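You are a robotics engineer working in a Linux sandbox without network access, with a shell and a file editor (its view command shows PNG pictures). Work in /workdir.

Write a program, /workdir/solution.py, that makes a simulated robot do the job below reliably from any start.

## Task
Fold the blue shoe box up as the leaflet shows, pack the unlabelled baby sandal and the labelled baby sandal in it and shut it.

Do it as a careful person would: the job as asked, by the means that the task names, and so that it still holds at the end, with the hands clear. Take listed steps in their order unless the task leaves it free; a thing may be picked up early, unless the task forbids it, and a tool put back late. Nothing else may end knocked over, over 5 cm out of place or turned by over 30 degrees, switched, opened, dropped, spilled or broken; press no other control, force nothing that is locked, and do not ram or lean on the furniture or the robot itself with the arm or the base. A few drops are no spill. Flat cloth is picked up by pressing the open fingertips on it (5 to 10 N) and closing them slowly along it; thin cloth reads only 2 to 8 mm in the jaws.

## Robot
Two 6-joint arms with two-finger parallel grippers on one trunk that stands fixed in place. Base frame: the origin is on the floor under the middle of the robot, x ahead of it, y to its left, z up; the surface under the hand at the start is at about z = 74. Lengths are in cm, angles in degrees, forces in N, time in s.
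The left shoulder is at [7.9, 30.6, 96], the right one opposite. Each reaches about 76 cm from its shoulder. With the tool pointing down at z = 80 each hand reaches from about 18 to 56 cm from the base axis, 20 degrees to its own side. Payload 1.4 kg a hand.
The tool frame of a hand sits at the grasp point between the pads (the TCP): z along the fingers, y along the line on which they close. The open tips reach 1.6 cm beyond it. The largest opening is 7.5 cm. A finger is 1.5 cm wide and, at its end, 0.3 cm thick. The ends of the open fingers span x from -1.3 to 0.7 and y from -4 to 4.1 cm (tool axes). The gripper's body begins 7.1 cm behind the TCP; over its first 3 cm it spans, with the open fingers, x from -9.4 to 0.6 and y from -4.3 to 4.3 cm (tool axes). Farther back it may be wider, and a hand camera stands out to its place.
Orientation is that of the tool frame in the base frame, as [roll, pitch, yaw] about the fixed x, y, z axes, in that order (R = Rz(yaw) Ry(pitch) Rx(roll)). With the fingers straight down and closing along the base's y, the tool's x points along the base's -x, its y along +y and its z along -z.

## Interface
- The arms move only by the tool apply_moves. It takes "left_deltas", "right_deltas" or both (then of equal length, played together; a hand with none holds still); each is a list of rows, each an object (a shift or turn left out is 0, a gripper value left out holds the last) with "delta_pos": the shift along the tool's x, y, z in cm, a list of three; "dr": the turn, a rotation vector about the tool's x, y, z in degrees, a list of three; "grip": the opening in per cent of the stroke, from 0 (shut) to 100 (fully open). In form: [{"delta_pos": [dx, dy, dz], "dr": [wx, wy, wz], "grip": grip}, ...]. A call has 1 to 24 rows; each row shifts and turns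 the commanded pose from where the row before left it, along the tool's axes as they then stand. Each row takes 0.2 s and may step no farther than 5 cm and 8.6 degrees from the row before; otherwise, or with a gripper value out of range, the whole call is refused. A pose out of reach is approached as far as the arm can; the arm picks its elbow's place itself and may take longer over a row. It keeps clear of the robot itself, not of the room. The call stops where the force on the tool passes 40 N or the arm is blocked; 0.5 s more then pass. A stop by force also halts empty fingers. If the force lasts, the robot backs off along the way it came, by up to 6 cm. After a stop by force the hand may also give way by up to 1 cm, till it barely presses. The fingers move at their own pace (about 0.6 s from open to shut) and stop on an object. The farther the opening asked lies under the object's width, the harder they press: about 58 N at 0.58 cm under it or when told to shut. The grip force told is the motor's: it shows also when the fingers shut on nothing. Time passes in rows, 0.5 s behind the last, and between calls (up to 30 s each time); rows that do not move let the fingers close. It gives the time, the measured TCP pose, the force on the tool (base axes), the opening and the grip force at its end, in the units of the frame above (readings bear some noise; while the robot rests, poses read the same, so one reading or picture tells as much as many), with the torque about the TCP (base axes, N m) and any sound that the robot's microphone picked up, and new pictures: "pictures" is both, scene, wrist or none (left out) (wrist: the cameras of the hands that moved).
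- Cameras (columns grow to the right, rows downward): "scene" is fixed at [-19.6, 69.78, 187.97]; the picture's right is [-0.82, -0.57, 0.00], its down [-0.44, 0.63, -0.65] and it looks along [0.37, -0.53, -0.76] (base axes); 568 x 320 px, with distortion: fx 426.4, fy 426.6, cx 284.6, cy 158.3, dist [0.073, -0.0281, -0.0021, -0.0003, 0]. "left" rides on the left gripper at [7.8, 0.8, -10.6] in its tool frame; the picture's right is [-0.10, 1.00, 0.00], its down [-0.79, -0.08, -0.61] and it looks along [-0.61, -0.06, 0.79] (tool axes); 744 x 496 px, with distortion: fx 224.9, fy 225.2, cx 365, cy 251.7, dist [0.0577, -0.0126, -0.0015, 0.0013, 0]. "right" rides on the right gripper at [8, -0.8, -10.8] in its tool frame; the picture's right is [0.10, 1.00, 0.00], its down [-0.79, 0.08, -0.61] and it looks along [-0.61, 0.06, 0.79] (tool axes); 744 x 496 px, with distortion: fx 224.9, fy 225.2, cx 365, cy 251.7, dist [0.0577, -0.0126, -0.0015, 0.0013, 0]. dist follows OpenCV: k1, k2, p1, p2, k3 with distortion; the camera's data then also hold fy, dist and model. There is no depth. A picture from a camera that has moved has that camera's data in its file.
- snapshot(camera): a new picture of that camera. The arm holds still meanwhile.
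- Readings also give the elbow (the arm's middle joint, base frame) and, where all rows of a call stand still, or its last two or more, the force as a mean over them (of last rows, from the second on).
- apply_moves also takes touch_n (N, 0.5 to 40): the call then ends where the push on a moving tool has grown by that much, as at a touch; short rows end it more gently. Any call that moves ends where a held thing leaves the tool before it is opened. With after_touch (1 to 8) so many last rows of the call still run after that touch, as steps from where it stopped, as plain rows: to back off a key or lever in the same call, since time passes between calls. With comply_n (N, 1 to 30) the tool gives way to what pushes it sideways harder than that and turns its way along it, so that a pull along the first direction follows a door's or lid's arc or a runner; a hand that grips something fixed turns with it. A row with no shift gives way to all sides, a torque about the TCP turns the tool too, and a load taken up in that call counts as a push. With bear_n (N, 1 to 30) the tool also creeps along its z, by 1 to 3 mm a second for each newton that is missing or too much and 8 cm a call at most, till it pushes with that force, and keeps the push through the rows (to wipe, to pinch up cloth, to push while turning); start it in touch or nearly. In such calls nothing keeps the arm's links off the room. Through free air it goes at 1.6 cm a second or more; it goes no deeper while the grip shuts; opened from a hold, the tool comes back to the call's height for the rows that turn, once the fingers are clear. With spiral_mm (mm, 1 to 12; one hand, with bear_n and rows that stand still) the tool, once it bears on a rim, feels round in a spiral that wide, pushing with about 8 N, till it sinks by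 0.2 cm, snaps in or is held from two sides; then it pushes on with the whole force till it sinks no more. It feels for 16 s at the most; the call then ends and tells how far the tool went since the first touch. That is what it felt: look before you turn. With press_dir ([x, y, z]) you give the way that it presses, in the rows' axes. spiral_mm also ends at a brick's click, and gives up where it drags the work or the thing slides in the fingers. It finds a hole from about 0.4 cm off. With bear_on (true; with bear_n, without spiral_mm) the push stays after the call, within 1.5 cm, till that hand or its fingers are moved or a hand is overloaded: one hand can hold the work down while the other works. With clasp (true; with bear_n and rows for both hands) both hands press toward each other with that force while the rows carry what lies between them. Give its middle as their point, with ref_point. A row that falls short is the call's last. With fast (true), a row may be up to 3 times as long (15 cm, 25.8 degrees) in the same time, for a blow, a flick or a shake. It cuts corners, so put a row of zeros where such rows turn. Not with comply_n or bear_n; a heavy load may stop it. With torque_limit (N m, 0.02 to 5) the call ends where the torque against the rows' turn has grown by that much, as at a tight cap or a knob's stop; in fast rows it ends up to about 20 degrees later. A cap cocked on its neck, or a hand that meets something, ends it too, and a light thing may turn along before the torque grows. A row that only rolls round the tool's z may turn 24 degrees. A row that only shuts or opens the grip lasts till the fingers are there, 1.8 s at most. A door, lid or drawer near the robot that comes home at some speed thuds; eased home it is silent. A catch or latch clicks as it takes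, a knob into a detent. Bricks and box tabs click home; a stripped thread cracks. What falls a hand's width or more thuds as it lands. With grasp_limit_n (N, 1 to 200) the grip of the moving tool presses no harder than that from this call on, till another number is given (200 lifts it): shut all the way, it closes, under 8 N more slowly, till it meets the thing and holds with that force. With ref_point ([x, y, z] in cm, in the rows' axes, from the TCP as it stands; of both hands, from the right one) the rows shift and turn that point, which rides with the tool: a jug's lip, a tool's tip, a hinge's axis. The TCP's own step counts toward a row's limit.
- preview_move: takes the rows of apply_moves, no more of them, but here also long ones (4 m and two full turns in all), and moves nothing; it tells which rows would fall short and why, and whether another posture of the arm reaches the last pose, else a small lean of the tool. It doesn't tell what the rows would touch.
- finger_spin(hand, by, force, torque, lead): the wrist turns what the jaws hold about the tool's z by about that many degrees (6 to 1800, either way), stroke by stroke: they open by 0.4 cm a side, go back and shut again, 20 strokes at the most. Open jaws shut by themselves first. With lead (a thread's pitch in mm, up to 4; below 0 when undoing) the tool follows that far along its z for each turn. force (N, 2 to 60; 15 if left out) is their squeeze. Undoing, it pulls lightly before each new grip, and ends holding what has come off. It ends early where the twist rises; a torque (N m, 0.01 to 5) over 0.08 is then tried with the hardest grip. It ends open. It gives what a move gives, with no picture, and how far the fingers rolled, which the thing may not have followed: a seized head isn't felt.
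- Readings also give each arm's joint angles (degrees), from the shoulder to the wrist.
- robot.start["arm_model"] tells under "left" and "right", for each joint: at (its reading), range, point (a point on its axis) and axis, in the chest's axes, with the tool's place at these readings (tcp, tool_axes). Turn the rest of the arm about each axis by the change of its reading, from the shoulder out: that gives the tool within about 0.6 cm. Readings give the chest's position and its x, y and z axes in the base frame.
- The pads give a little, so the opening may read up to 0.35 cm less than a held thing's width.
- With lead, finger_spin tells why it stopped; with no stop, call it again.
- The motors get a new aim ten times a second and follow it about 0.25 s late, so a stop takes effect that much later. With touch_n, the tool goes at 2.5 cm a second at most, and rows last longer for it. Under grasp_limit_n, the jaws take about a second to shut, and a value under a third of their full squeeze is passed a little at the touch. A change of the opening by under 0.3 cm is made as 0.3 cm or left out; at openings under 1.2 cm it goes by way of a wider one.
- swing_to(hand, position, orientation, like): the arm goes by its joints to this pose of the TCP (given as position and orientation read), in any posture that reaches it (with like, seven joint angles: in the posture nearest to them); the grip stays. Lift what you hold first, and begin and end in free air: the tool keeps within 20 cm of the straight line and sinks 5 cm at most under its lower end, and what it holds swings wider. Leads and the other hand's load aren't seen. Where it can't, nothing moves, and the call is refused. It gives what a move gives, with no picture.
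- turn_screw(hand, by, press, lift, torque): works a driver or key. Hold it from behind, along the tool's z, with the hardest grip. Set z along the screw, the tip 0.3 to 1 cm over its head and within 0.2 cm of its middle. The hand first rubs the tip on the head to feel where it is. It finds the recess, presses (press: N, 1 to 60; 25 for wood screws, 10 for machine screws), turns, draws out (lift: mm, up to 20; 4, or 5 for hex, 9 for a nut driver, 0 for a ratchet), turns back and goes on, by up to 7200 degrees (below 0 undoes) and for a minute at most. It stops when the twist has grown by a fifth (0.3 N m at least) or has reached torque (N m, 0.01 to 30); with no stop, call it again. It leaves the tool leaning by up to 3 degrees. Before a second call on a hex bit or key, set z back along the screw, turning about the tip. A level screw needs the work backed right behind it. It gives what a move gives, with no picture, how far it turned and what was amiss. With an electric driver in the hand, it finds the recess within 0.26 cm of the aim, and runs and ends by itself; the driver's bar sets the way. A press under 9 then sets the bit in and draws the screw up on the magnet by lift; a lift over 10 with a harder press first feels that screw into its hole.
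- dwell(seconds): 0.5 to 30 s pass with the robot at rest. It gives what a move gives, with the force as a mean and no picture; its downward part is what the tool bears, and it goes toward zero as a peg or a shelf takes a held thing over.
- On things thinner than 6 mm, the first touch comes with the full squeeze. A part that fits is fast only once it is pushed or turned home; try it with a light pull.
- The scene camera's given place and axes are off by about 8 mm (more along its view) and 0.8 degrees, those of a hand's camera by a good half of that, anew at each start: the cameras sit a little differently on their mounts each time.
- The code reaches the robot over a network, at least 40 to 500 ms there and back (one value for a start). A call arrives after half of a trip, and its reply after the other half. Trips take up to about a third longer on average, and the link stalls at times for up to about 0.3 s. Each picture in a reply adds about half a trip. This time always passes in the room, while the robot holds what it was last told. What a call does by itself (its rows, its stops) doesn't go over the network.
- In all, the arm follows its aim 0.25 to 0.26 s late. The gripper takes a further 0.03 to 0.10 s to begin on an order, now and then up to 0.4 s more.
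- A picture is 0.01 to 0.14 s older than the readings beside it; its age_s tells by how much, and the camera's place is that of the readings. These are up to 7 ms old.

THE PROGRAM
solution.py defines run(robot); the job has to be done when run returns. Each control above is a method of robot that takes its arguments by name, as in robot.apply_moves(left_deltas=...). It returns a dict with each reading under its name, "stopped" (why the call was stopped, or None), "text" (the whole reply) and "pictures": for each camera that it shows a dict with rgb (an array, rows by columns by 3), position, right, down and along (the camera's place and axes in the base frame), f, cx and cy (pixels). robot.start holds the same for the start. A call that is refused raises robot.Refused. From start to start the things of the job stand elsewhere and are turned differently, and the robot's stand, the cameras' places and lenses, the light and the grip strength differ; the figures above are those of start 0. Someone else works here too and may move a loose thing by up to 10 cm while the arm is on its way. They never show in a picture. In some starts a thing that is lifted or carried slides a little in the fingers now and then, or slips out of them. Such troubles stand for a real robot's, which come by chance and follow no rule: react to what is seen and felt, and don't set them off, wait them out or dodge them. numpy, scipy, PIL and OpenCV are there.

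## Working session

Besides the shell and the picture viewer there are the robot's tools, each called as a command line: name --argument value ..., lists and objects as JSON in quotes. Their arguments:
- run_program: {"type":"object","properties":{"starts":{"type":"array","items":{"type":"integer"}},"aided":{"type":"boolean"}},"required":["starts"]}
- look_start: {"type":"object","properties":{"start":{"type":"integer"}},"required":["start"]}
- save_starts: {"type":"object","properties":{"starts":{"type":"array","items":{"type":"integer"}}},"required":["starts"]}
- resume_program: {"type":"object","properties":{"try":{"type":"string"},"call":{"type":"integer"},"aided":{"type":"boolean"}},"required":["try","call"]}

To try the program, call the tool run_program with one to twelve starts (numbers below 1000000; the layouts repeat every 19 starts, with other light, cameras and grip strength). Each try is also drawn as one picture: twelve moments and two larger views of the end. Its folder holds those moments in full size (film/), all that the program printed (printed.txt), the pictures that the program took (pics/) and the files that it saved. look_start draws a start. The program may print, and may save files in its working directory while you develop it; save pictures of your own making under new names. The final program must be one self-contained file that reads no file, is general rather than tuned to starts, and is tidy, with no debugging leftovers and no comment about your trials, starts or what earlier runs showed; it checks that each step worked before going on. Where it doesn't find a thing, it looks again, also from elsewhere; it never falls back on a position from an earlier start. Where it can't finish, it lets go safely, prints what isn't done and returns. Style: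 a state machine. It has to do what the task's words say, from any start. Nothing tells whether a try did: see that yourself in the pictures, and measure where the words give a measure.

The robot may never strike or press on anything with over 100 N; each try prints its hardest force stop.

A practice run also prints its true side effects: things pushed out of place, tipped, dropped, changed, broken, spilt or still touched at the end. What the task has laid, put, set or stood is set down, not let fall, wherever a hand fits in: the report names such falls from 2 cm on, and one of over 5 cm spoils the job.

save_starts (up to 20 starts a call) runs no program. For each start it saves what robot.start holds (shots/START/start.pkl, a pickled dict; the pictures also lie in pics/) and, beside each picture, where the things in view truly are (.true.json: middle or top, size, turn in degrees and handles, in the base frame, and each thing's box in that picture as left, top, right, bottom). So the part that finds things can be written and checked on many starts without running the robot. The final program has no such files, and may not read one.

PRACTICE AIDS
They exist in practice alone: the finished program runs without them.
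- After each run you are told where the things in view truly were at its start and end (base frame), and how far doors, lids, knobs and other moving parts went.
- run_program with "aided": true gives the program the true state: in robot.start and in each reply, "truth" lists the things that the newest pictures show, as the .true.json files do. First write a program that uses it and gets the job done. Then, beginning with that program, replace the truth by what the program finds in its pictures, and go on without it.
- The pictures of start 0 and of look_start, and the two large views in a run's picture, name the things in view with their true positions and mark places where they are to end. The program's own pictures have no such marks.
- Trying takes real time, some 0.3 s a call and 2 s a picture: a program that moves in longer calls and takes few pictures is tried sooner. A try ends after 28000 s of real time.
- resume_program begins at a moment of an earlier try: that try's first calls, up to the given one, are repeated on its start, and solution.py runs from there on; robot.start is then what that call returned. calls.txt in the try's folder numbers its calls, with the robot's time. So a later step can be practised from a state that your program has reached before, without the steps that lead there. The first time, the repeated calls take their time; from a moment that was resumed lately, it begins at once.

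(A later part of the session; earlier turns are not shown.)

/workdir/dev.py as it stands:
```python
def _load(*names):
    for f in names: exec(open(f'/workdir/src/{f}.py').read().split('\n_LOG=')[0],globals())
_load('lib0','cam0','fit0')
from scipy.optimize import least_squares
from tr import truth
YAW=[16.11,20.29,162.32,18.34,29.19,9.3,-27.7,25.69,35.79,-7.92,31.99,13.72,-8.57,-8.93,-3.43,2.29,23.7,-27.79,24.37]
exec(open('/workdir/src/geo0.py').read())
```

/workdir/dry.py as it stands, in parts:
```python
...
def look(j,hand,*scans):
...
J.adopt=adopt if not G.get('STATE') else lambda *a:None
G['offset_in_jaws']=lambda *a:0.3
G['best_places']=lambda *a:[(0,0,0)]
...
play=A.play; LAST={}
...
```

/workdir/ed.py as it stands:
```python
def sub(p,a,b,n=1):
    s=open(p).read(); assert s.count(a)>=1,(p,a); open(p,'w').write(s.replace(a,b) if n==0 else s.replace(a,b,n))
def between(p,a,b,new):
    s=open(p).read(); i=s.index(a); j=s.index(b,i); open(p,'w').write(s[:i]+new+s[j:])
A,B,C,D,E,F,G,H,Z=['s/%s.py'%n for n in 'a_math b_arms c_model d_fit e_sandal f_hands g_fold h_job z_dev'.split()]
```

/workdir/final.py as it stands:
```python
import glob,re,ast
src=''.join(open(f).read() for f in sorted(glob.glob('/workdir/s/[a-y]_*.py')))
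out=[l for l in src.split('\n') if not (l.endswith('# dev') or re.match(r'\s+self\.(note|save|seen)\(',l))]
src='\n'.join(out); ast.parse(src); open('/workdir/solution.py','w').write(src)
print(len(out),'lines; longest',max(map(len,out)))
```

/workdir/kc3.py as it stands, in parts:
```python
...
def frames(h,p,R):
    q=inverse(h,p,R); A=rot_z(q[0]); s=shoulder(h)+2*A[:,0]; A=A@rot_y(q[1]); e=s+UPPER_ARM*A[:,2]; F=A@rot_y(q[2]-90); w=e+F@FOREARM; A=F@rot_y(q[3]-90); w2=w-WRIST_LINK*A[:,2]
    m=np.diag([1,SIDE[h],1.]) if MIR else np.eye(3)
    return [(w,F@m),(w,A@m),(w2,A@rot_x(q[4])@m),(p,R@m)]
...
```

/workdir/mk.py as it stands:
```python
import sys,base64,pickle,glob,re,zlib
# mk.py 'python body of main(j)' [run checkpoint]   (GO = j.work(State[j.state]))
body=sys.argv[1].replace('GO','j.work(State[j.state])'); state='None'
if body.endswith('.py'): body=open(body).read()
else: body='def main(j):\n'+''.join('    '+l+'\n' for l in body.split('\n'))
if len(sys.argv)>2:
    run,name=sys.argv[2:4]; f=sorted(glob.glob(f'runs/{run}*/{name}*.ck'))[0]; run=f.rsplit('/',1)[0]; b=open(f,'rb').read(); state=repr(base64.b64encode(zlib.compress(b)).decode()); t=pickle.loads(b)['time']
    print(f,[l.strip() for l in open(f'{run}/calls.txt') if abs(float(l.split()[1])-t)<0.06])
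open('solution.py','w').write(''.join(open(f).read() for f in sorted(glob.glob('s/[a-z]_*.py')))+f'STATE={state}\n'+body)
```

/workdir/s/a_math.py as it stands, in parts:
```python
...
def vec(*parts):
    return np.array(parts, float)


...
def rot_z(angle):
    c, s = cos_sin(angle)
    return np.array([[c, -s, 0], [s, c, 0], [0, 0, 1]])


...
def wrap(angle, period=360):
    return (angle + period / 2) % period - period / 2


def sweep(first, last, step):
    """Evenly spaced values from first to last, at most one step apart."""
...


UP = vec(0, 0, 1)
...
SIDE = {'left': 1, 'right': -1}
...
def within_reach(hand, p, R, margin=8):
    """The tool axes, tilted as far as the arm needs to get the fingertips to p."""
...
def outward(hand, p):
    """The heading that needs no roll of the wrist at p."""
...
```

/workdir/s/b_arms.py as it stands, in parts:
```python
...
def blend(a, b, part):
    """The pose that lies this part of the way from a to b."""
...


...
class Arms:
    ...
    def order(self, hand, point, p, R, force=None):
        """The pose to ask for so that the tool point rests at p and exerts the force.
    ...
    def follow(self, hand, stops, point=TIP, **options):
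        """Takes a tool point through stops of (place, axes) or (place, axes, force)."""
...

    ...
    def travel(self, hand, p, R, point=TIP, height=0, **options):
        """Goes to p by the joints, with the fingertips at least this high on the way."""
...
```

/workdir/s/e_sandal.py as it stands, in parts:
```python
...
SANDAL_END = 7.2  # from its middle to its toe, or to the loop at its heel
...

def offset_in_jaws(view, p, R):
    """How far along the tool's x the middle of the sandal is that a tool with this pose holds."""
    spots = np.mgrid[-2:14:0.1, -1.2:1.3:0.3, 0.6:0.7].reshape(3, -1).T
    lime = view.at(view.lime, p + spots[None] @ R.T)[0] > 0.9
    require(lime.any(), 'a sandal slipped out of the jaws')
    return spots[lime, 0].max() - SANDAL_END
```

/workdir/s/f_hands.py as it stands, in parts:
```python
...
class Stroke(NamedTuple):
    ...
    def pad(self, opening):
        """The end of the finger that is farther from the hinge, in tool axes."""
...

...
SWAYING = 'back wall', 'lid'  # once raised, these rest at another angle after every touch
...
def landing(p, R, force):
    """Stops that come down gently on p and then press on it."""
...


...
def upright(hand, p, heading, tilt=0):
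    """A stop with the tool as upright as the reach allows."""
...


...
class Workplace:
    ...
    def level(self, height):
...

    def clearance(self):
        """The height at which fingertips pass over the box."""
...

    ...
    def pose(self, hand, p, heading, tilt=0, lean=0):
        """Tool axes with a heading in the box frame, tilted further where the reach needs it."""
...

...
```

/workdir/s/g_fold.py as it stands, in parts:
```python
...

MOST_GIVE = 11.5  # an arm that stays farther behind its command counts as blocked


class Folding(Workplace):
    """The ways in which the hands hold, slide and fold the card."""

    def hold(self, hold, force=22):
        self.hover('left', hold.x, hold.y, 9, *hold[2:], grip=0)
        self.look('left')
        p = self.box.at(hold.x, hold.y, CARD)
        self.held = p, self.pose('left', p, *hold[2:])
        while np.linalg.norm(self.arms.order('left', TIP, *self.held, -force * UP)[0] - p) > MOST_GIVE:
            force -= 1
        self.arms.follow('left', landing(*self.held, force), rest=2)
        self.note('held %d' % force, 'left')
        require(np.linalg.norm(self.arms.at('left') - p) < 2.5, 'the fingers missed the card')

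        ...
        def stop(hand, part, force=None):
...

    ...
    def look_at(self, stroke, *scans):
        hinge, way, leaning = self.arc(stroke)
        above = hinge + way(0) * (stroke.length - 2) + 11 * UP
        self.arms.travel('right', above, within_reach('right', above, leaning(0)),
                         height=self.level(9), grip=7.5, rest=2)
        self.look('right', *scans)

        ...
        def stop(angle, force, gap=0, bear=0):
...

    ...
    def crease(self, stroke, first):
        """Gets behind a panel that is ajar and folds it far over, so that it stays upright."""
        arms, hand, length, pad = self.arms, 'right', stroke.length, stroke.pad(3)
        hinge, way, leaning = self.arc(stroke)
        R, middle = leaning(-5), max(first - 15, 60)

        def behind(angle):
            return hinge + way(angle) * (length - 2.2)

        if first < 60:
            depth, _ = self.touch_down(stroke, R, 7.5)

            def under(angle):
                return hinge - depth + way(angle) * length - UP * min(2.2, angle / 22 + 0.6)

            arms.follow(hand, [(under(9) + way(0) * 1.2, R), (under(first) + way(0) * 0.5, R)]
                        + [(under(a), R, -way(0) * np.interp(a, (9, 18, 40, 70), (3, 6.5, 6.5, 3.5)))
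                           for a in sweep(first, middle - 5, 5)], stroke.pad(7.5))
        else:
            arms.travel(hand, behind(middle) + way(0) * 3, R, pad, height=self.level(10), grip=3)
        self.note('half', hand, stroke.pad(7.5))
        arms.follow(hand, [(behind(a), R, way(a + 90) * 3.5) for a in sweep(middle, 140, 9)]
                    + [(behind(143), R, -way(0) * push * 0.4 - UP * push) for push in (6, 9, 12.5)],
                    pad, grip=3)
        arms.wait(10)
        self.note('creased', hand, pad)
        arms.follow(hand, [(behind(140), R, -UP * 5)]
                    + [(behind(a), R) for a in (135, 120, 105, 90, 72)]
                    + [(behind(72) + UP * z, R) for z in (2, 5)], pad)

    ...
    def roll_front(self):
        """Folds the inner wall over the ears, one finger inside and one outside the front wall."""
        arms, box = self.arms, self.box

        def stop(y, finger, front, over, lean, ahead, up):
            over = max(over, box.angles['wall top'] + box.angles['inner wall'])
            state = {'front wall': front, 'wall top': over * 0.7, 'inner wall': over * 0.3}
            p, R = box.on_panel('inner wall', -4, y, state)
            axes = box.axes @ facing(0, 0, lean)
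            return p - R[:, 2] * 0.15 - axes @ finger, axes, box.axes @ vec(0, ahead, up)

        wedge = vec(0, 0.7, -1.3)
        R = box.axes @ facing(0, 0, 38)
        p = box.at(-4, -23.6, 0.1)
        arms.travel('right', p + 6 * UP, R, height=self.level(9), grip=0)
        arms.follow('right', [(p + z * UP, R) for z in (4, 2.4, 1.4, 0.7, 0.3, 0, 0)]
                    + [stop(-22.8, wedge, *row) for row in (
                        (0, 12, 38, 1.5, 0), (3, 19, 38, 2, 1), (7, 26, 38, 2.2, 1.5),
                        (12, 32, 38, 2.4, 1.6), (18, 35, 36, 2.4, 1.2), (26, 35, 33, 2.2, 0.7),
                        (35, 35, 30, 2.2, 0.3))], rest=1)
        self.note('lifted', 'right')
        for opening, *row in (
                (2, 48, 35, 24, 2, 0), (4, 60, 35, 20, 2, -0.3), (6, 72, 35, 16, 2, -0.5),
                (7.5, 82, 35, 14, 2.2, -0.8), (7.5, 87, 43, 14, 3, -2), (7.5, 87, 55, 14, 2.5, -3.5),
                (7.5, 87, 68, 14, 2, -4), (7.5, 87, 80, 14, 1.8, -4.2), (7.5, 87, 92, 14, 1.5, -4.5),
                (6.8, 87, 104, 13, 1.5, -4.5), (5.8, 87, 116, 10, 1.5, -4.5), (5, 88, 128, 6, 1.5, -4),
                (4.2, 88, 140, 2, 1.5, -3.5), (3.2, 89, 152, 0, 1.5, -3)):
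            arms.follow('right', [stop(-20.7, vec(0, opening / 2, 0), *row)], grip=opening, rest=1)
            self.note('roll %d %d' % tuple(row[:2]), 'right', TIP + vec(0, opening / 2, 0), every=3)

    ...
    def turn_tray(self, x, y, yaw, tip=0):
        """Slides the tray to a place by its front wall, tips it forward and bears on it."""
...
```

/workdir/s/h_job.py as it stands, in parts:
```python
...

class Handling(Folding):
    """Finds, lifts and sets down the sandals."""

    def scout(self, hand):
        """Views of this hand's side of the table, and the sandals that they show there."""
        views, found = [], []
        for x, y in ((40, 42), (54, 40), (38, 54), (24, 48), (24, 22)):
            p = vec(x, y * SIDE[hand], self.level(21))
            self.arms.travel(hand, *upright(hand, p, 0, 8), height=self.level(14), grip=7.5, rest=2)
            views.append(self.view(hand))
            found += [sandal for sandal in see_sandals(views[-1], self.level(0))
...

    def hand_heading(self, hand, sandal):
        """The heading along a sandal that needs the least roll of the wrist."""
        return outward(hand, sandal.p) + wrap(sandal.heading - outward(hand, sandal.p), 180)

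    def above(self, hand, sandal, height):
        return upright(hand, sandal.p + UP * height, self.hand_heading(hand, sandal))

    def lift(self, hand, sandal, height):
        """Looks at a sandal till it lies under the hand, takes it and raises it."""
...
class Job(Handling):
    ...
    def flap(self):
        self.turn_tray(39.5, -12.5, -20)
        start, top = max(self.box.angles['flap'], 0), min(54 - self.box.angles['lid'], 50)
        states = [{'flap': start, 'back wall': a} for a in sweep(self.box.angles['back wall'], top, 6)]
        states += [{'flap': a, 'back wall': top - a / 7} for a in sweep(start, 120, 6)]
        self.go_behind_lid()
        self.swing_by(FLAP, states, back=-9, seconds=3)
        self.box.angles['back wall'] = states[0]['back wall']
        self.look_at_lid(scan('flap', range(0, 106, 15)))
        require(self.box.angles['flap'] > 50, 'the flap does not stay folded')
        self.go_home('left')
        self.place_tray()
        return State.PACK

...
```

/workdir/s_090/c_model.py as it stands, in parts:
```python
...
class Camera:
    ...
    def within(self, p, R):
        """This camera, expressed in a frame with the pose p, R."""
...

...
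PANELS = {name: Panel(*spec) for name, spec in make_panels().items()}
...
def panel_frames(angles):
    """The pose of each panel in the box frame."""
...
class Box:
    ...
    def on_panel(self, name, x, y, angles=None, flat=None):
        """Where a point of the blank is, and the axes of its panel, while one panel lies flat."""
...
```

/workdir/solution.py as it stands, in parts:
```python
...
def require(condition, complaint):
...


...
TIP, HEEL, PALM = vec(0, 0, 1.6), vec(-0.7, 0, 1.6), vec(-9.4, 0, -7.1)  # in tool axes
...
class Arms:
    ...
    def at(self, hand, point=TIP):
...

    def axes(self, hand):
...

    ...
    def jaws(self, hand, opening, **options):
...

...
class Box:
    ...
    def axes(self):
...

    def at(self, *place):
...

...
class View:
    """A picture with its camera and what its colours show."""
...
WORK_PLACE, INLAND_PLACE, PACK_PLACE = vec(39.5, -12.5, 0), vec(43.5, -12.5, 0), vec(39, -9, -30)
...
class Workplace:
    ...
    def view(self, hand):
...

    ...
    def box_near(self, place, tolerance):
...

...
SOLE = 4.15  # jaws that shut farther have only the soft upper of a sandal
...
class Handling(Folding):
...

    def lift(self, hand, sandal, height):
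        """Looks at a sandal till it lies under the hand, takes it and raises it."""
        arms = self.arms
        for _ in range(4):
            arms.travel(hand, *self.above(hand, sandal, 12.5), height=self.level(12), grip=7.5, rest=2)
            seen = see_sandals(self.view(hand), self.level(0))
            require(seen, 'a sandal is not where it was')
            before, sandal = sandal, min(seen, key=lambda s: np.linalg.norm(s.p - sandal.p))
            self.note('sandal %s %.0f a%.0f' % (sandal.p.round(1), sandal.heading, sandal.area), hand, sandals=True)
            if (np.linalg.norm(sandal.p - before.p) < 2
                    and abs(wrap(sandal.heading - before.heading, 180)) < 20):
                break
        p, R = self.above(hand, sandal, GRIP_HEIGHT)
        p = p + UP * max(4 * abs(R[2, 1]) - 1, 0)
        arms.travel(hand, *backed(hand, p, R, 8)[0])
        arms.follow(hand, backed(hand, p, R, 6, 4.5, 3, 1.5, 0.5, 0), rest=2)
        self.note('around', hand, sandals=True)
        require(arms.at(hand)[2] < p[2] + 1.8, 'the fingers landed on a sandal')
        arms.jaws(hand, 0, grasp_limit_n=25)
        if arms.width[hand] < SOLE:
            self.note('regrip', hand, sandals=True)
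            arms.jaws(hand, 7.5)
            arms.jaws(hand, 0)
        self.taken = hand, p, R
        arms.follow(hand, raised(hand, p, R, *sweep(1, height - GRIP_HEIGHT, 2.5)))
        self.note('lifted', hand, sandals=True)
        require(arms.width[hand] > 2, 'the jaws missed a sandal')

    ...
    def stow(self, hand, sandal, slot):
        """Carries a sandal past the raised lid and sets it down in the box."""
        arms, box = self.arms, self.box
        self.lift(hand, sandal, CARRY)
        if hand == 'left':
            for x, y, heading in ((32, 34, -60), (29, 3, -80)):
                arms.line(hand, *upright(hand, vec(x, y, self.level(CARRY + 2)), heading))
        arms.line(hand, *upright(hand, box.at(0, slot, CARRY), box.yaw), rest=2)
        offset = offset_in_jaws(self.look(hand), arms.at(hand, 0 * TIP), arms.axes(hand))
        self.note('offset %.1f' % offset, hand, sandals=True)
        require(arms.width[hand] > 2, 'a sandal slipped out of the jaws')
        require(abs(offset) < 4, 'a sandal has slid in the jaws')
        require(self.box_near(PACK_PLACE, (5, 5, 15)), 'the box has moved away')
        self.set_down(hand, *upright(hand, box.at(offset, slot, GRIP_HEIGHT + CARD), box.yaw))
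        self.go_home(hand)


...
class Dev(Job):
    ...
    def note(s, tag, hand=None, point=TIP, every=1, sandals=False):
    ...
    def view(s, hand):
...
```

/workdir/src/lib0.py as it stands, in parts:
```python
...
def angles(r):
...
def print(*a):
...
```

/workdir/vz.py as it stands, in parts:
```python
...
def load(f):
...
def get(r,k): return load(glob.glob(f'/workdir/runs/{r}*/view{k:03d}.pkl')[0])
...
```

View /workdir/runs/093_start12/film.png

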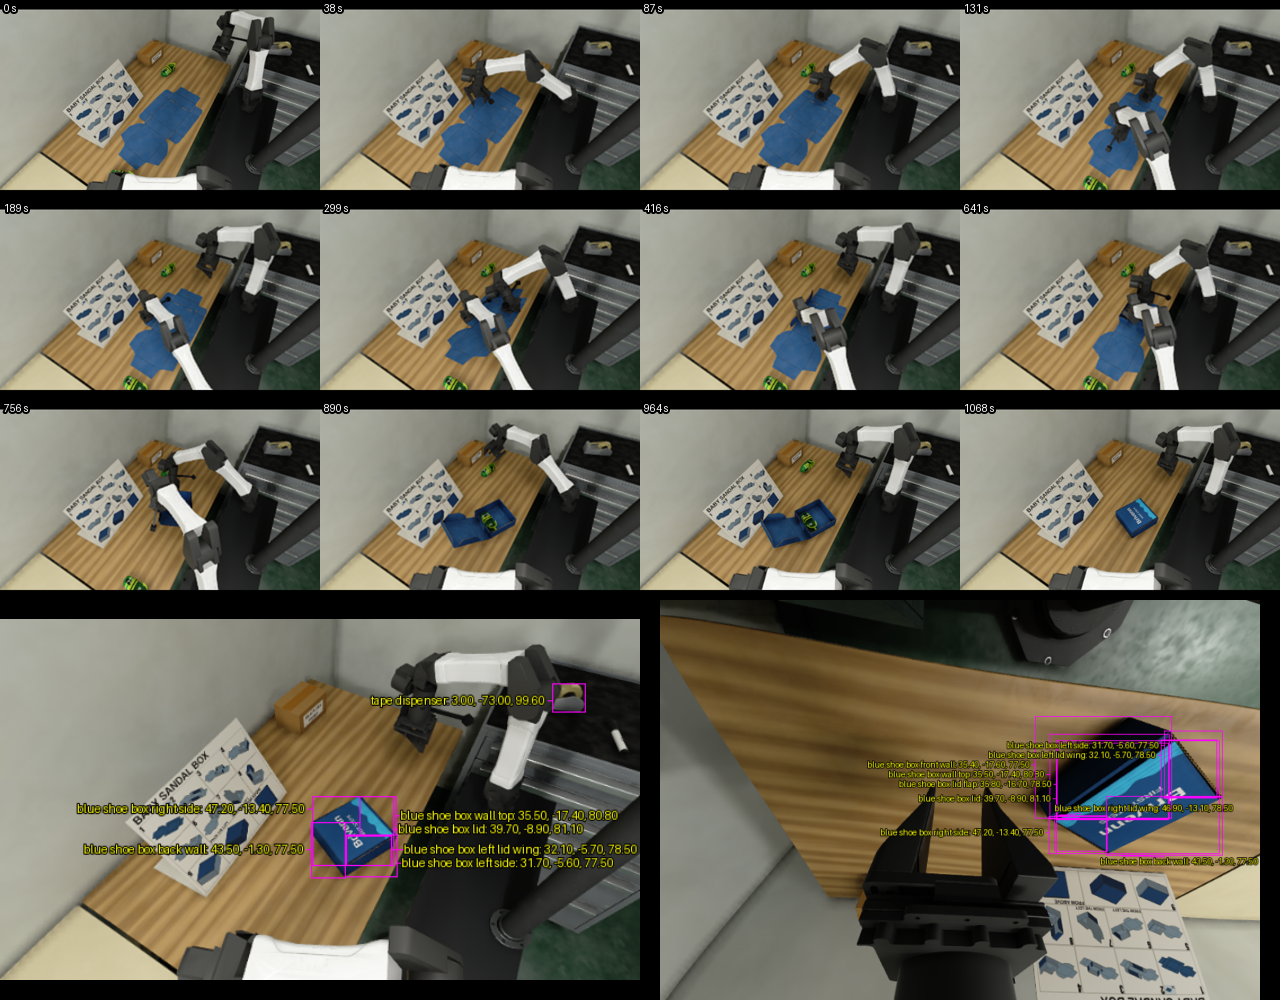

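```bash
cd /workdir; cat > t.py <<'E'
from ed import *
between(E,"\n\ndef offset_in_jaws","    return spots[lime","")
s=open(E).read(); i=s.index("    return spots[lime"); open(E,'w').write(s[:i].rstrip('\n')+'\n')
sub(H,"""    def lift(self""",'''    def offset_in_jaws(self, hand, view):
        """How far along the tool's x the middle of the sandal between the jaws lies."""
        spots = np.mgrid[-2:14:0.1, -1.2:1.3:0.3, 0.6:0.7].reshape(3, -1).T
        points = self.arms.at(hand, 0 * TIP) + spots @ self.arms.axes(hand).T
        lime = view.at(view.lime, points[None])[0] > 0.9
        offset = spots[lime, 0].max(initial=0) - SANDAL_END
        self.note('offset %.1f fill %.2f' % (offset, lime.mean()), hand, sandals=True)
        require(abs(offset) < 3.5 and lime.mean() > 0.2, 'no sandal lies well between the jaws')
        return offset

    def lift(self''')
sub(H,"""        arms.jaws(hand, 0, grasp_limit_n=25)
        if arms.width[hand] < SOLE:""","""        self.offset_in_jaws(hand, self.view(hand))
        arms.jaws(hand, 0, grasp_limit_n=25)
        if 2 < arms.width[hand] < SOLE:""")
between(H,"        offset = offset_in_jaws(","        require(self.box_near(PACK_PLACE, (5","""        require(arms.width[hand] > 2, 'a sandal slipped out of the jaws')
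        offset = self.offset_in_jaws(hand, self.look(hand))
""")
sub('dry.py',"G['offset_in_jaws']=","J.offset_in_jaws=")
E
python3 t.py; tail -8 s/e_sandal.py; cat > t.py <<'E'
from vz import *
o=[]
for f in sorted(glob.glob('runs/*/view*.pkl')):
    if int(f.split('/')[1][:3])<70: continue
    d=pickle.load(open(f,'rb'))
    if 'stow' not in d.get('where','') or not d['where'].startswith('look'): continue
    d=load(f); v=View(d['rgb'],d['camera']); p,R,w=d['pose'][d['hand']]
    g=np.mgrid[-2:14:0.1,-1.2:1.3:0.3,0.6:0.7].reshape(3,-1).T
    m=v.at(v.lime,(p+g@R.T)[None])[0]>0.9; o.append((round(m.mean(),2),round(g[m,0].max()-7.2,1)))
print([(float(a),float(b)) for a,b in sorted(o)])
E
python3 t.py
cat > unused.py <<'E'
import ast,re,collections
src=open('solution.py').read(); t=ast.parse(src)
defs=set()
for n in ast.walk(t):
    if isinstance(n,(ast.FunctionDef,ast.ClassDef)): defs.add(n.name)
    if isinstance(n,ast.Attribute) and isinstance(n.ctx,ast.Store): defs.add('.'+n.attr)
for n in t.body:
    if isinstance(n,ast.Assign):
        for x in ast.walk(n):
            if isinstance(x,ast.Name) and isinstance(x.ctx,ast.Store): defs.add(x.id)
    if isinstance(n,(ast.Import,ast.ImportFrom)):
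        for a in n.names: defs.add((a.asname or a.name))
loads=collections.Counter()
for n in ast.walk(t):
    if isinstance(n,ast.Name) and isinstance(n.ctx,ast.Load): loads[n.id]+=1
    if isinstance(n,ast.Attribute) and isinstance(n.ctx,ast.Load): loads[n.attr]+=1
print('unused:',sorted(d for d in defs if not loads[d.lstrip('.')]))
for f in ast.walk(t):
    if isinstance(f,ast.FunctionDef):
        st={x.id for x in ast.walk(f) if isinstance(x,ast.Name) and isinstance(x.ctx,ast.Store)}|{a.arg for a in f.args.args}
        ld={x.id for x in ast.walk(f) if isinstance(x,ast.Name) and isinstance(x.ctx,ast.Load)}
        u=st-ld-{'_'}
        if u: print(f.name,u)
print([ (i+1,len(l)) for i,l in enumerate(src.split('\n')) if len(l)>100])
E
python3 final.py; python3 unused.py
```

```text
        def misses(place):
            shape = vec(*place[:2], table) + SANDAL @ rot_z(place[2]).T
            return (camera.project(shape) @ ways.T).max(0) - extents

        place = least_squares(misses, (x, y, heading + 90 * (b > a)), loss='soft_l1', f_scale=3).x
        found.append(Sandal(vec(*place[:2], table), place[2], area))
    return found
[(0.09, -0.3), (0.1, -1.2), (0.13, -0.2), (0.16, -0.7), (0.16, -0.2), (0.18, -0.2), (0.19, -4.0), (0.19, -0.8), (0.19, -0.6), (0.19, -0.3), (0.2, 0.1), (0.21, -0.3), (0.21, 0.2), (0.23, -0.2), (0.24, -0.5), (0.24, -0.1), (0.24, -0.1), (0.24, 0.1), (0.24, 0.1), (0.25, -0.3), (0.26, -0.4), (0.26, -0.4), (0.26, -0.1), (0.27, -0.7), (0.27, -0.4), (0.28, -0.4), (0.28, -0.2), (0.29, -0.9), (0.29, -0.7), (0.29, -0.3), (0.29, -0.2), (0.29, -0.1), (0.29, -0.1), (0.29, 0.0), (0.3, -0.4), (0.3, -0.2), (0.3, -0.2), (0.31, -0.3), (0.32, -0.1), (0.38, 0.3)]
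1913 lines; longest 107
unused: ['__init__', 'calibrate', 'ears', 'far_side', 'lay_out', 'near_side', 'pack', 'run', 'search', 'shut', 'wings']
hand_heading {'self'}
[(303, 101), (505, 101), (557, 102), (562, 102), (767, 102), (778, 101), (992, 107), (1030, 101), (1120, 103), (1230, 101), (1249, 101), (1335, 101), (1336, 101), (1337, 103), (1402, 101), (1446, 102), (1457, 101), (1536, 103), (1801, 102), (1817, 103)]
```

```bash
cd /workdir; cat > t.py <<'E'
from ed import *
sub(H,"require(abs(offset) < 3.5 and lime.mean() > 0.2, 'no sandal","require(abs(offset) < 3.5, 'no sandal")
E
python3 t.py; awk 'length>100 && !/self\.(note|seen|save)\(/ && !/# dev/ {print FILENAME":"FNR": "$0}' s/[a-h]_*.py
```

```text
s/b_arms.py:131:             self.play({hand: [blend(self.read[hand], before[hand], part) for part in (0.4, 0.7, 1)]})
s/c_model.py:142:     return np.vstack([p + PANELS[name].spots @ R.T for name, (p, R) in panel_frames(angles).items()])
s/d_fit.py:18:         self.stripes = cv2.GaussianBlur((self.filled - self.ratio) * (self.filled > 0.2), (0, 0), 1.3)
s/d_fit.py:23:         self.votes = np.select([card, self.green, self.table, red > 90], np.float32([1, 0, -1, -0.4]))
s/d_fit.py:231:             return dict(zip(SIDE, values[:24].reshape(2, 12))), values[24], values[25:].reshape(-1, 3)
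s/d_fit.py:242:                 camera = self.camera(hand, joints, errors[hand]).within(vec(x, y, table), rot_z(yaw))
s/f_hands.py:143:         spread = vec(shift, shift, 0.3, 0.5, 0.5, 0.1) if self.calibration.views else vec(3, 3, 3, 5, 5, 1)
s/f_hands.py:182:             self.arms.travel(hand, *upright(hand, p, heading, 12), height=self.clearance(), grip=7.5,
s/g_fold.py:16:         while np.linalg.norm(self.arms.order('left', TIP, *self.held, -force * UP)[0] - p) > MOST_GIVE:
s/g_fold.py:129:         arms.follow(hand, [stop(angles[-1], 1), stop(angles[-1], 0, 2), stop(angles[-1], 0, 3)], pad)
s/g_fold.py:148:                         + [(under(a), R, -way(0) * np.interp(a, (9, 18, 40, 70), (3, 6.5, 6.5, 3.5)))
s/g_fold.py:239:                 (7.5, 82, 35, 14, 2.2, -0.8), (7.5, 87, 43, 14, 3, -2), (7.5, 87, 55, 14, 2.5, -3.5),
s/g_fold.py:240:                 (7.5, 87, 68, 14, 2, -4), (7.5, 87, 80, 14, 1.8, -4.2), (7.5, 87, 92, 14, 1.5, -4.5),
s/g_fold.py:241:                 (6.8, 87, 104, 13, 1.5, -4.5), (5.8, 87, 116, 10, 1.5, -4.5), (5, 88, 128, 6, 1.5, -4),
s/g_fold.py:309:         """A stop for the left fingers on the lid's outer face, or behind its end while it is low."""
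s/g_fold.py:355:             p, R = box.on_panel('flap', 0, 32.98 + along, {'back wall': 90, 'lid': lid, 'flap': flap})
s/g_fold.py:368:         rows = [(a, np.interp(a, (66, 76), (117, 108)), np.interp(a, (lid + 5, 70), (4.4, 3.4)), 2.5)
s/h_job.py:59:             arms.travel(hand, *self.above(hand, sandal, 12.5), height=self.level(12), grip=7.5, rest=2)
s/h_job.py:335:             self.turn_tray(41.5, -17, 22, np.clip(49 - sum(map(self.box.angles.get, SWAYING)), 0, 25))
s/h_job.py:351:         states = [{'flap': start, 'back wall': a} for a in sweep(self.box.angles['back wall'], top, 6)]
```

```bash
cd /workdir; cat > t.py <<'E'
from ed import *
sub(B,"""            self.play({hand: [blend(self.read[hand], before[hand], part) for part in (0.4, 0.7, 1)]})
""","""            way_back = [blend(self.read[hand], before[hand], part) for part in (0.4, 0.7, 1)]
            self.play({hand: way_back})
""")
sub(C,"""    return np.vstack([p + PANELS[name].spots @ R.T for name, (p, R) in panel_frames(angles).items()])
""","""    frames = panel_frames(angles)
    return np.vstack([p + PANELS[name].spots @ R.T for name, (p, R) in frames.items()])
""")
sub(D,"""        self.stripes = cv2.GaussianBlur((self.filled - self.ratio) * (self.filled > 0.2), (0, 0), 1.3)
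""","""        flutes = (self.filled - self.ratio) * (self.filled > 0.2)
        self.stripes = cv2.GaussianBlur(flutes, (0, 0), 1.3)
""")
sub(D,"red > 90], np.float32([1, 0, -1, -0.4]))","red > 90],\n                               np.float32([1, 0, -1, -0.4]))")
sub(D,"""            return dict(zip(SIDE, values[:24].reshape(2, 12))), values[24], values[25:].reshape(-1, 3)
""","""            errors = dict(zip(SIDE, values[:24].reshape(2, 12)))
            return errors, values[24], values[25:].reshape(-1, 3)
""")
sub(D,"""                camera = self.camera(hand, joints, errors[hand]).within(vec(x, y, table), rot_z(yaw))
""","""                camera = self.camera(hand, joints, errors[hand])
                camera = camera.within(vec(x, y, table), rot_z(yaw))
""")
sub(F,"""        spread = vec(shift, shift, 0.3, 0.5, 0.5, 0.1) if self.calibration.views else vec(3, 3, 3, 5, 5, 1)
""","""        calibrated = bool(self.calibration.views)
        spread = vec(shift, shift, 0.3, 0.5, 0.5, 0.1) if calibrated else vec(3, 3, 3, 5, 5, 1)
""")
sub(F,"""height=self.clearance(), grip=7.5,
                             rest=2)""","""height=self.clearance(),
                             grip=7.5, rest=2)""")
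sub(G,"""        self.held = p, self.pose('left', p, *hold[2:])
        while np.linalg.norm(self.arms.order('left', TIP, *self.held, -force * UP)[0] - p) > MOST_GIVE:
            force -= 1
        self.arms.follow('left', landing(*self.held, force), rest=2)
""","""        R = self.pose('left', p, *hold[2:])
        while np.linalg.norm(self.arms.order('left', TIP, p, R, -force * UP)[0] - p) > MOST_GIVE:
            force -= 1
        self.held = p, R
        self.arms.follow('left', landing(p, R, force), rest=2)
""")
sub(G,"[stop(angles[-1], 1), stop(angles[-1], 0, 2), stop(angles[-1], 0, 3)], pad)","[stop(angles[-1], *row) for row in ((1, 0), (0, 2), (0, 3))], pad)")
between(G,"            arms.follow(hand, [(under(9)","        else:\n            arms.travel(hand, behind","""            angles = sweep(first, middle - 5, 5)
            pushes = np.interp(angles, (9, 18, 40, 70), (3, 6.5, 6.5, 3.5))
            arms.follow(hand, [(under(9) + way(0) * 1.2, R), (under(first) + way(0) * 0.5, R)]
                        + [(under(a), R, -way(0) * push) for a, push in zip(angles, pushes)],
                        stroke.pad(7.5))
""")
between(G,"        for opening, *row in (\n","            arms.follow('right', [stop(-20.7","        for opening, *row in ROLLING:\n")
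between(G,"                    + [stop(-22.8, wedge, *row) for row in (","        self.note('lifted', 'right')","                    + [stop(-22.8, wedge, *row) for row in LIFTING], rest=1)\n")
sub(G,"""counts as blocked
""","""counts as blocked

# Front wall's angle, inner wall's angle to it, lean of the tool, push ahead, push up.
LIFTING = ((0, 12, 38, 1.5, 0), (3, 19, 38, 2, 1), (7, 26, 38, 2.2, 1.5), (12, 32, 38, 2.4, 1.6),
           (18, 35, 36, 2.4, 1.2), (26, 35, 33, 2.2, 0.7), (35, 35, 30, 2.2, 0.3))
# The same, after the opening of the jaws.
ROLLING = ((2, 48, 35, 24, 2, 0), (4, 60, 35, 20, 2, -0.3), (6, 72, 35, 16, 2, -0.5),
           (7.5, 82, 35, 14, 2.2, -0.8), (7.5, 87, 43, 14, 3, -2), (7.5, 87, 55, 14, 2.5, -3.5),
           (7.5, 87, 68, 14, 2, -4), (7.5, 87, 80, 14, 1.8, -4.2), (7.5, 87, 92, 14, 1.5, -4.5),
           (6.8, 87, 104, 13, 1.5, -4.5), (5.8, 87, 116, 10, 1.5, -4.5), (5, 88, 128, 6, 1.5, -4),
           (4.2, 88, 140, 2, 1.5, -3.5), (3.2, 89, 152, 0, 1.5, -3))
""")
sub(G,"on the lid's outer face, or behind its end while it is low.","on the lid's outer face, or behind its end while low.")
sub(G,"""            p, R = box.on_panel('flap', 0, 32.98 + along, {'back wall': 90, 'lid': lid, 'flap': flap})
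""","""            state = {'back wall': 90, 'lid': lid, 'flap': flap}
            p, R = box.on_panel('flap', 0, 32.98 + along, state)
""")
sub(G,"""(4.4, 3.4)), 2.5)
                for a in sweep""","""(4.4, 3.4)),
                 2.5) for a in sweep""")
sub(H,"height=self.level(12), grip=7.5, rest=2)","height=self.level(12), grip=7.5,\n                        rest=2)")
sub(H,"""            self.turn_tray(41.5, -17, 22, np.clip(49 - sum(map(self.box.angles.get, SWAYING)), 0, 25))
""","""            slope = sum(self.box.angles[name] for name in SWAYING)
            self.turn_tray(41.5, -17, 22, np.clip(49 - slope, 0, 25))
""")
between(H,"        start, top = max(self.box.angles['flap'], 0)","        states += [","""        back, lid, start = (self.box.angles[name] for name in (*SWAYING, 'flap'))
        start, top = max(start, 0), min(54 - lid, 50)
        states = [{'flap': start, 'back wall': a} for a in sweep(back, top, 6)]
""")
sub(H,"self.box.angles['back wall'] = states[0]['back wall']","self.box.angles['back wall'] = back")
sub(H,"""    def hand_heading(self, hand, sandal):
        \"\"\"The heading along a sandal that needs the least roll of the wrist.\"\"\"
        return outward(hand, sandal.p) + wrap(sandal.heading - outward(hand, sandal.p), 180)

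    def above(self, hand, sandal, height):
        return upright(hand, sandal.p + UP * height, self.hand_heading(hand, sandal))

""","")
sub(H,"""

class Handling(""","""

def above(hand, sandal, height):
    \"\"\"A stop over a sandal, with the heading along it that needs the least roll of the wrist.\"\"\"
    ahead = outward(hand, sandal.p)
    return upright(hand, sandal.p + UP * height, ahead + wrap(sandal.heading - ahead, 180))


class Handling(""")
sub(H,"self.above(","above(",0)
sub(H,"height=self.level(12), grip=7.5,\n                        rest=2)","height=self.level(12), grip=7.5, rest=2)")
sub(G,"""        above = hinge + way(0) * (stroke.length - 2) + 11 * UP
        self.arms.travel('right', above, within_reach('right', above, leaning(0)),
                         height=self.level(9), grip=7.5, rest=2)""","""        p = hinge + way(0) * (stroke.length - 2) + 11 * UP
        self.arms.travel('right', p, within_reach('right', p, leaning(0)), height=self.level(9),
                         grip=7.5, rest=2)""")
E
python3 t.py; python3 final.py; python3 unused.py; python3 mk.py 'j.limit=5; GO';  for s in 12 2; do python3 dry.py $s | grep -vE "card|set down|joint [0-9]" | tail -5 | cut -c1-200; done
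grep -B6 "TROUBLE WINGS" runs/093_start14/log.txt runs/090_start12/log.txt -h | cut -c1-220;  grep -h -A12 "TROUBLE WINGS" runs/093_start14/log.txt | cut -c1-220
```

```text
1927 lines; longest 100
unused: ['__init__', 'calibrate', 'ears', 'far_side', 'lay_out', 'near_side', 'pack', 'run', 'search', 'shut', 'wings']
[]
The sandals are packed and the box is shut.
dry ok 331 calls 838 s
The sandals are packed and the box is shut.
dry ok 333 calls 850 s
## back up 619.7 l (-2.6 7.3 27.4) lag (0.1 -0.5 0.6) w 0.15 (40.6 -11.9 -6.0 2.0) NFE=90 WT=89 FW=90 NS=89 IW=91 NBE=90 FFE=90 FL=-5 L=6 BW=88 FS=89 FBE=87
look 36 l 627.7 368/12 e0.7  BW=32 | dA NBE=4 L=4 box (40.3 -12.1 -6.6) err (-0.3 -0.2 -0.6)
CHECKPOINT wings13 627.7 
## turned 633.5 r (0.0 -10.2 3.3) lag (-0.1 -0.4 -2.2) w 0.72 (42.8 -17.0 23.0 19.0) NFE=90 WT=88 FW=90 NS=89 IW=93 NBE=87 FFE=90 BW=30 FS=89 FBE=88
look 37 l 635.9 291/55 e0.9   | dA NBE=4 box (41.7 -16.1 21.2) err (-1.1 0.9 -1.8)
## pinched 639.8 l (12.4 18.5 23.1) lag (-0.2 -0.1 -0.2) w 0.0 (42.8 -17.0 23.0 19.0) NFE=90 WT=88 FW=90 NS=89 IW=93 NBE=87 FFE=90 BW=30 FS=89 FBE=88
## TROUBLE WINGS: the jaws missed the far wing 639.8 (42.8 -17.0 23.0 19.0) NFE=90 WT=88 FW=90 NS=89 IW=93 NBE=87 FFE=90 BW=30 FS=89 FBE=88
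--
## turned 726.4 r (0.1 -10.2 3.3) lag (-0.2 -0.4 -2.2) w 0.72 (42.6 -16.8 24.0 19.0) IW=93 WT=88 NFE=90 FW=90 NBE=87 FFE=90 NS=89 BW=30 FS=89 FBE=89
look 44 l 728.8 284/25 e0.8   | dA NBE=5 box (41.6 -17.0 21.8) err (-1.0 -0.2 -1.2)
## pinched 733.4 l (12.3 21.1 21.4) lag (-0.1 -0.2 -0.2) w 0.15 (42.6 -16.8 23.0 19.0) IW=93 WT=88 NFE=90 FW=90 L=-7 NBE=87 FFE=90 NS=89 BW=30 FS=89 FBE=89
## bent 750.5 l (5.0 19.7 22.7) lag (-0.1 -0.3 -0.1) w 0.15 (42.8 -16.8 23.0 19.0) IW=93 WT=87 NFE=90 FW=90 NBE=87 FFE=90 NS=89 BW=30 FS=89 FBE=89 FWi=146
look 45 l 763.4 225/63 e0.8   | dA NBE=5 box (42.2 -17.3 23.5) err (-0.5 -0.5 0.5)
## pinched 767.8 l (-12.3 22.8 19.6) lag (0.1 0.3 -0.6) w 0.0 (43.2 -17.2 22.0 17.0) IW=94 WT=87 NFE=90 FW=90 L=-3 NBE=87 FFE=90 NS=89 BW=37 FS=89 FBE=89 FWi=87
## TROUBLE WINGS: the jaws missed the near wing 767.8 (43.2 -17.2 22.0 17.0) IW=94 WT=87 NFE=90 FW=90 L=-3 NBE=87 FFE=90 NS=89 BW=37 FS=89 FBE=89 FWi=87
## TROUBLE WINGS: the jaws missed the far wing 639.8 (42.8 -17.0 23.0 19.0) NFE=90 WT=88 FW=90 NS=89 IW=93 NBE=87 FFE=90 BW=30 FS=89 FBE=88
   at require:27 < pinch:1288 < take:1299 < swing_by:1324 < wings:1839
## turned 648.7 r (0.1 -8.8 3.5) lag (-0.6 0.4 -1.9) w 0.72 (42.7 -16.6 22.0 0.0) NFE=90 WT=88 FW=90 NS=89 IW=93 NBE=87 FFE=90 BW=28 FS=89 FBE=88
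CHECKPOINT wings14 653.4 lost
look 38 r 656.8 341/23 e0.7  | dA IW=-4 box (42.3 -16.9 21.5) err (-0.4 -0.3 -0.5)
look 39 r 668.5 322/23 e0.7   | dA NBE=4 box (41.7 -17.1 21.7) err (-1.0 -0.5 -0.3)
## turned 674.8 r (0.1 -10.3 3.3) lag (-0.1 -0.4 -2.3) w 0.72 (42.9 -17.1 23.0 20.0) NFE=90 WT=86 FW=90 NS=89 IW=94 NBE=87 FFE=90 BW=28 FS=89 FBE=88
look 40 l 677.2 356/51 e1.1   | dA IW=-4 NBE=4 L=-12 BW=10 FBE=4 box (41.5 -16.0 21.7) err (-1.4 1.1 -1.3)
## pinched 681.5 l (12.3 20.3 21.9) lag (-0.1 -0.0 0.2) w 0.14 (42.9 -17.1 23.0 21.0) NFE=90 WT=86 FW=90 NS=89 IW=94 NBE=87 FFE=90 BW=28 FS=89 FBE=88
## bent 698.6 l (5.2 18.6 23.4) lag (-0.3 0.0 0.1) w 0.14 (42.8 -17.1 23.0 21.0) NFE=90 WT=86 FW=90 NS=89 IW=94 NBE=87 FFE=90 BW=28 FS=89 FBE=88 FWi=146
look 41 l 711.5 360/58 e0.9   | dA IW=-4 NBE=4 FBE=4 box (42.6 -16.9 23.1) err (-0.2 0.2 0.1)
## pinched 715.8 l (-12.2 20.3 22.0) lag (-0.0 -0.1 0.1) w 0.15 (42.8 -17.1 23.0 21.0) NFE=90 WT=86 FW=90 NS=89 IW=94 NBE=87 FFE=90 L=-5 BW=31 FS=89 FBE=88 FWi=87
## bent 733.1 l (-4.9 18.7 23.2) lag (0.0 -0.1 0.4) w 0.15 (42.7 -17.1 23.0 21.0) NFE=90 WT=86 FW=90 NS=89 IW=94 NBE=87 FFE=90 NW=146 L=-4 BW=32 FS=89 FBE=88 FWi=87
```

```bash
cd /workdir && ls && cat mk.py && cat final.py && cat lg.sh && wc -l s/*.py
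```

```text
cal.pkl
dev.py
dry.py
e085.py
e085b.py
e085c.py
e086.py
e087.py
e1.py
ed.py
final.py
fm.py
h2.py
h3.py
hopt.py
kc.pkl
kc.py
kc2.py
kc3.py
kc4.py
kc5.py
kin_fit.py
lg.sh
m.py
m1.py
m2.py
m3.py
mk.py
mont.py
p1.py
p2.py
p3.py
p4.py
p5.py
pics
rf.py
runs
s
s_058
s_071
s_084
s_088
s_090
sd1.py
shots
solution.py
spheres.pkl
src
start0
sv.py
t.py
t10.py
t11.py
t12.py
t13.py
t14.py
t15.py
t16.py
t17.py
t18.py
t19.py
t2.py
t20.py
t21.py
t3.py
t4.py
t5.py
t6.py
t7.py
t8.py
t9.py
tr.py
unused.py
v
vz.py
x1.py
x2.py
x3.py
import sys,base64,pickle,glob,re,zlib
# mk.py 'python body of main(j)' [run checkpoint]   (GO = j.work(State[j.state]))
body=sys.argv[1].replace('GO','j.work(State[j.state])'); state='None'
if body.endswith('.py'): body=open(body).read()
else: body='def main(j):\n'+''.join('    '+l+'\n' for l in body.split('\n'))
if len(sys.argv)>2:
    run,name=sys.argv[2:4]; f=sorted(glob.glob(f'runs/{run}*/{name}*.ck'))[0]; run=f.rsplit('/',1)[0]; b=open(f,'rb').read(); state=repr(base64.b64encode(zlib.compress(b)).decode()); t=pickle.loads(b)['time']
    print(f,[l.strip() for l in open(f'{run}/calls.txt') if abs(float(l.split()[1])-t)<0.06])
open('solution.py','w').write(''.join(open(f).read() for f in sorted(glob.glob('s/[a-z]_*.py')))+f'STATE={state}\n'+body)
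import glob,re,ast
src=''.join(open(f).read() for f in sorted(glob.glob('/workdir/s/[a-y]_*.py')))
out=[l for l in src.split('\n') if not (l.endswith('# dev') or re.match(r'\s+self\.(note|save|seen)\(',l))]
src='\n'.join(out); ast.parse(src); open('/workdir/solution.py','w').write(src)
print(len(out),'lines; longest',max(map(len,out)))
#!/bin/bash
# lg.sh RUN regex width lines
for d in /workdir/runs/$1*/; do echo "== $(basename $d) $(date +%T)"; grep -E "${2:-.}" $d/log.txt | grep -vE "KEY.* (stop|joints allow)" | sed -E 's/ (IW|WT|FW|NS|FS|NFE|FFE|NBE|FBE)=(8[6-9]|9[0-2])\b//g; s/; the commanded pose is now the measured one//; s/-0\.0\b/0/g; s/\( /(/g' | cut -c1-${3:-200} | head -${4:-70}; done
  172 s/a_math.py
  192 s/b_arms.py
  177 s/c_model.py
  261 s/d_fit.py
   57 s/e_sandal.py
  258 s/f_hands.py
  397 s/g_fold.py
  449 s/h_job.py
  120 s/z_dev.py
 2083 total
```

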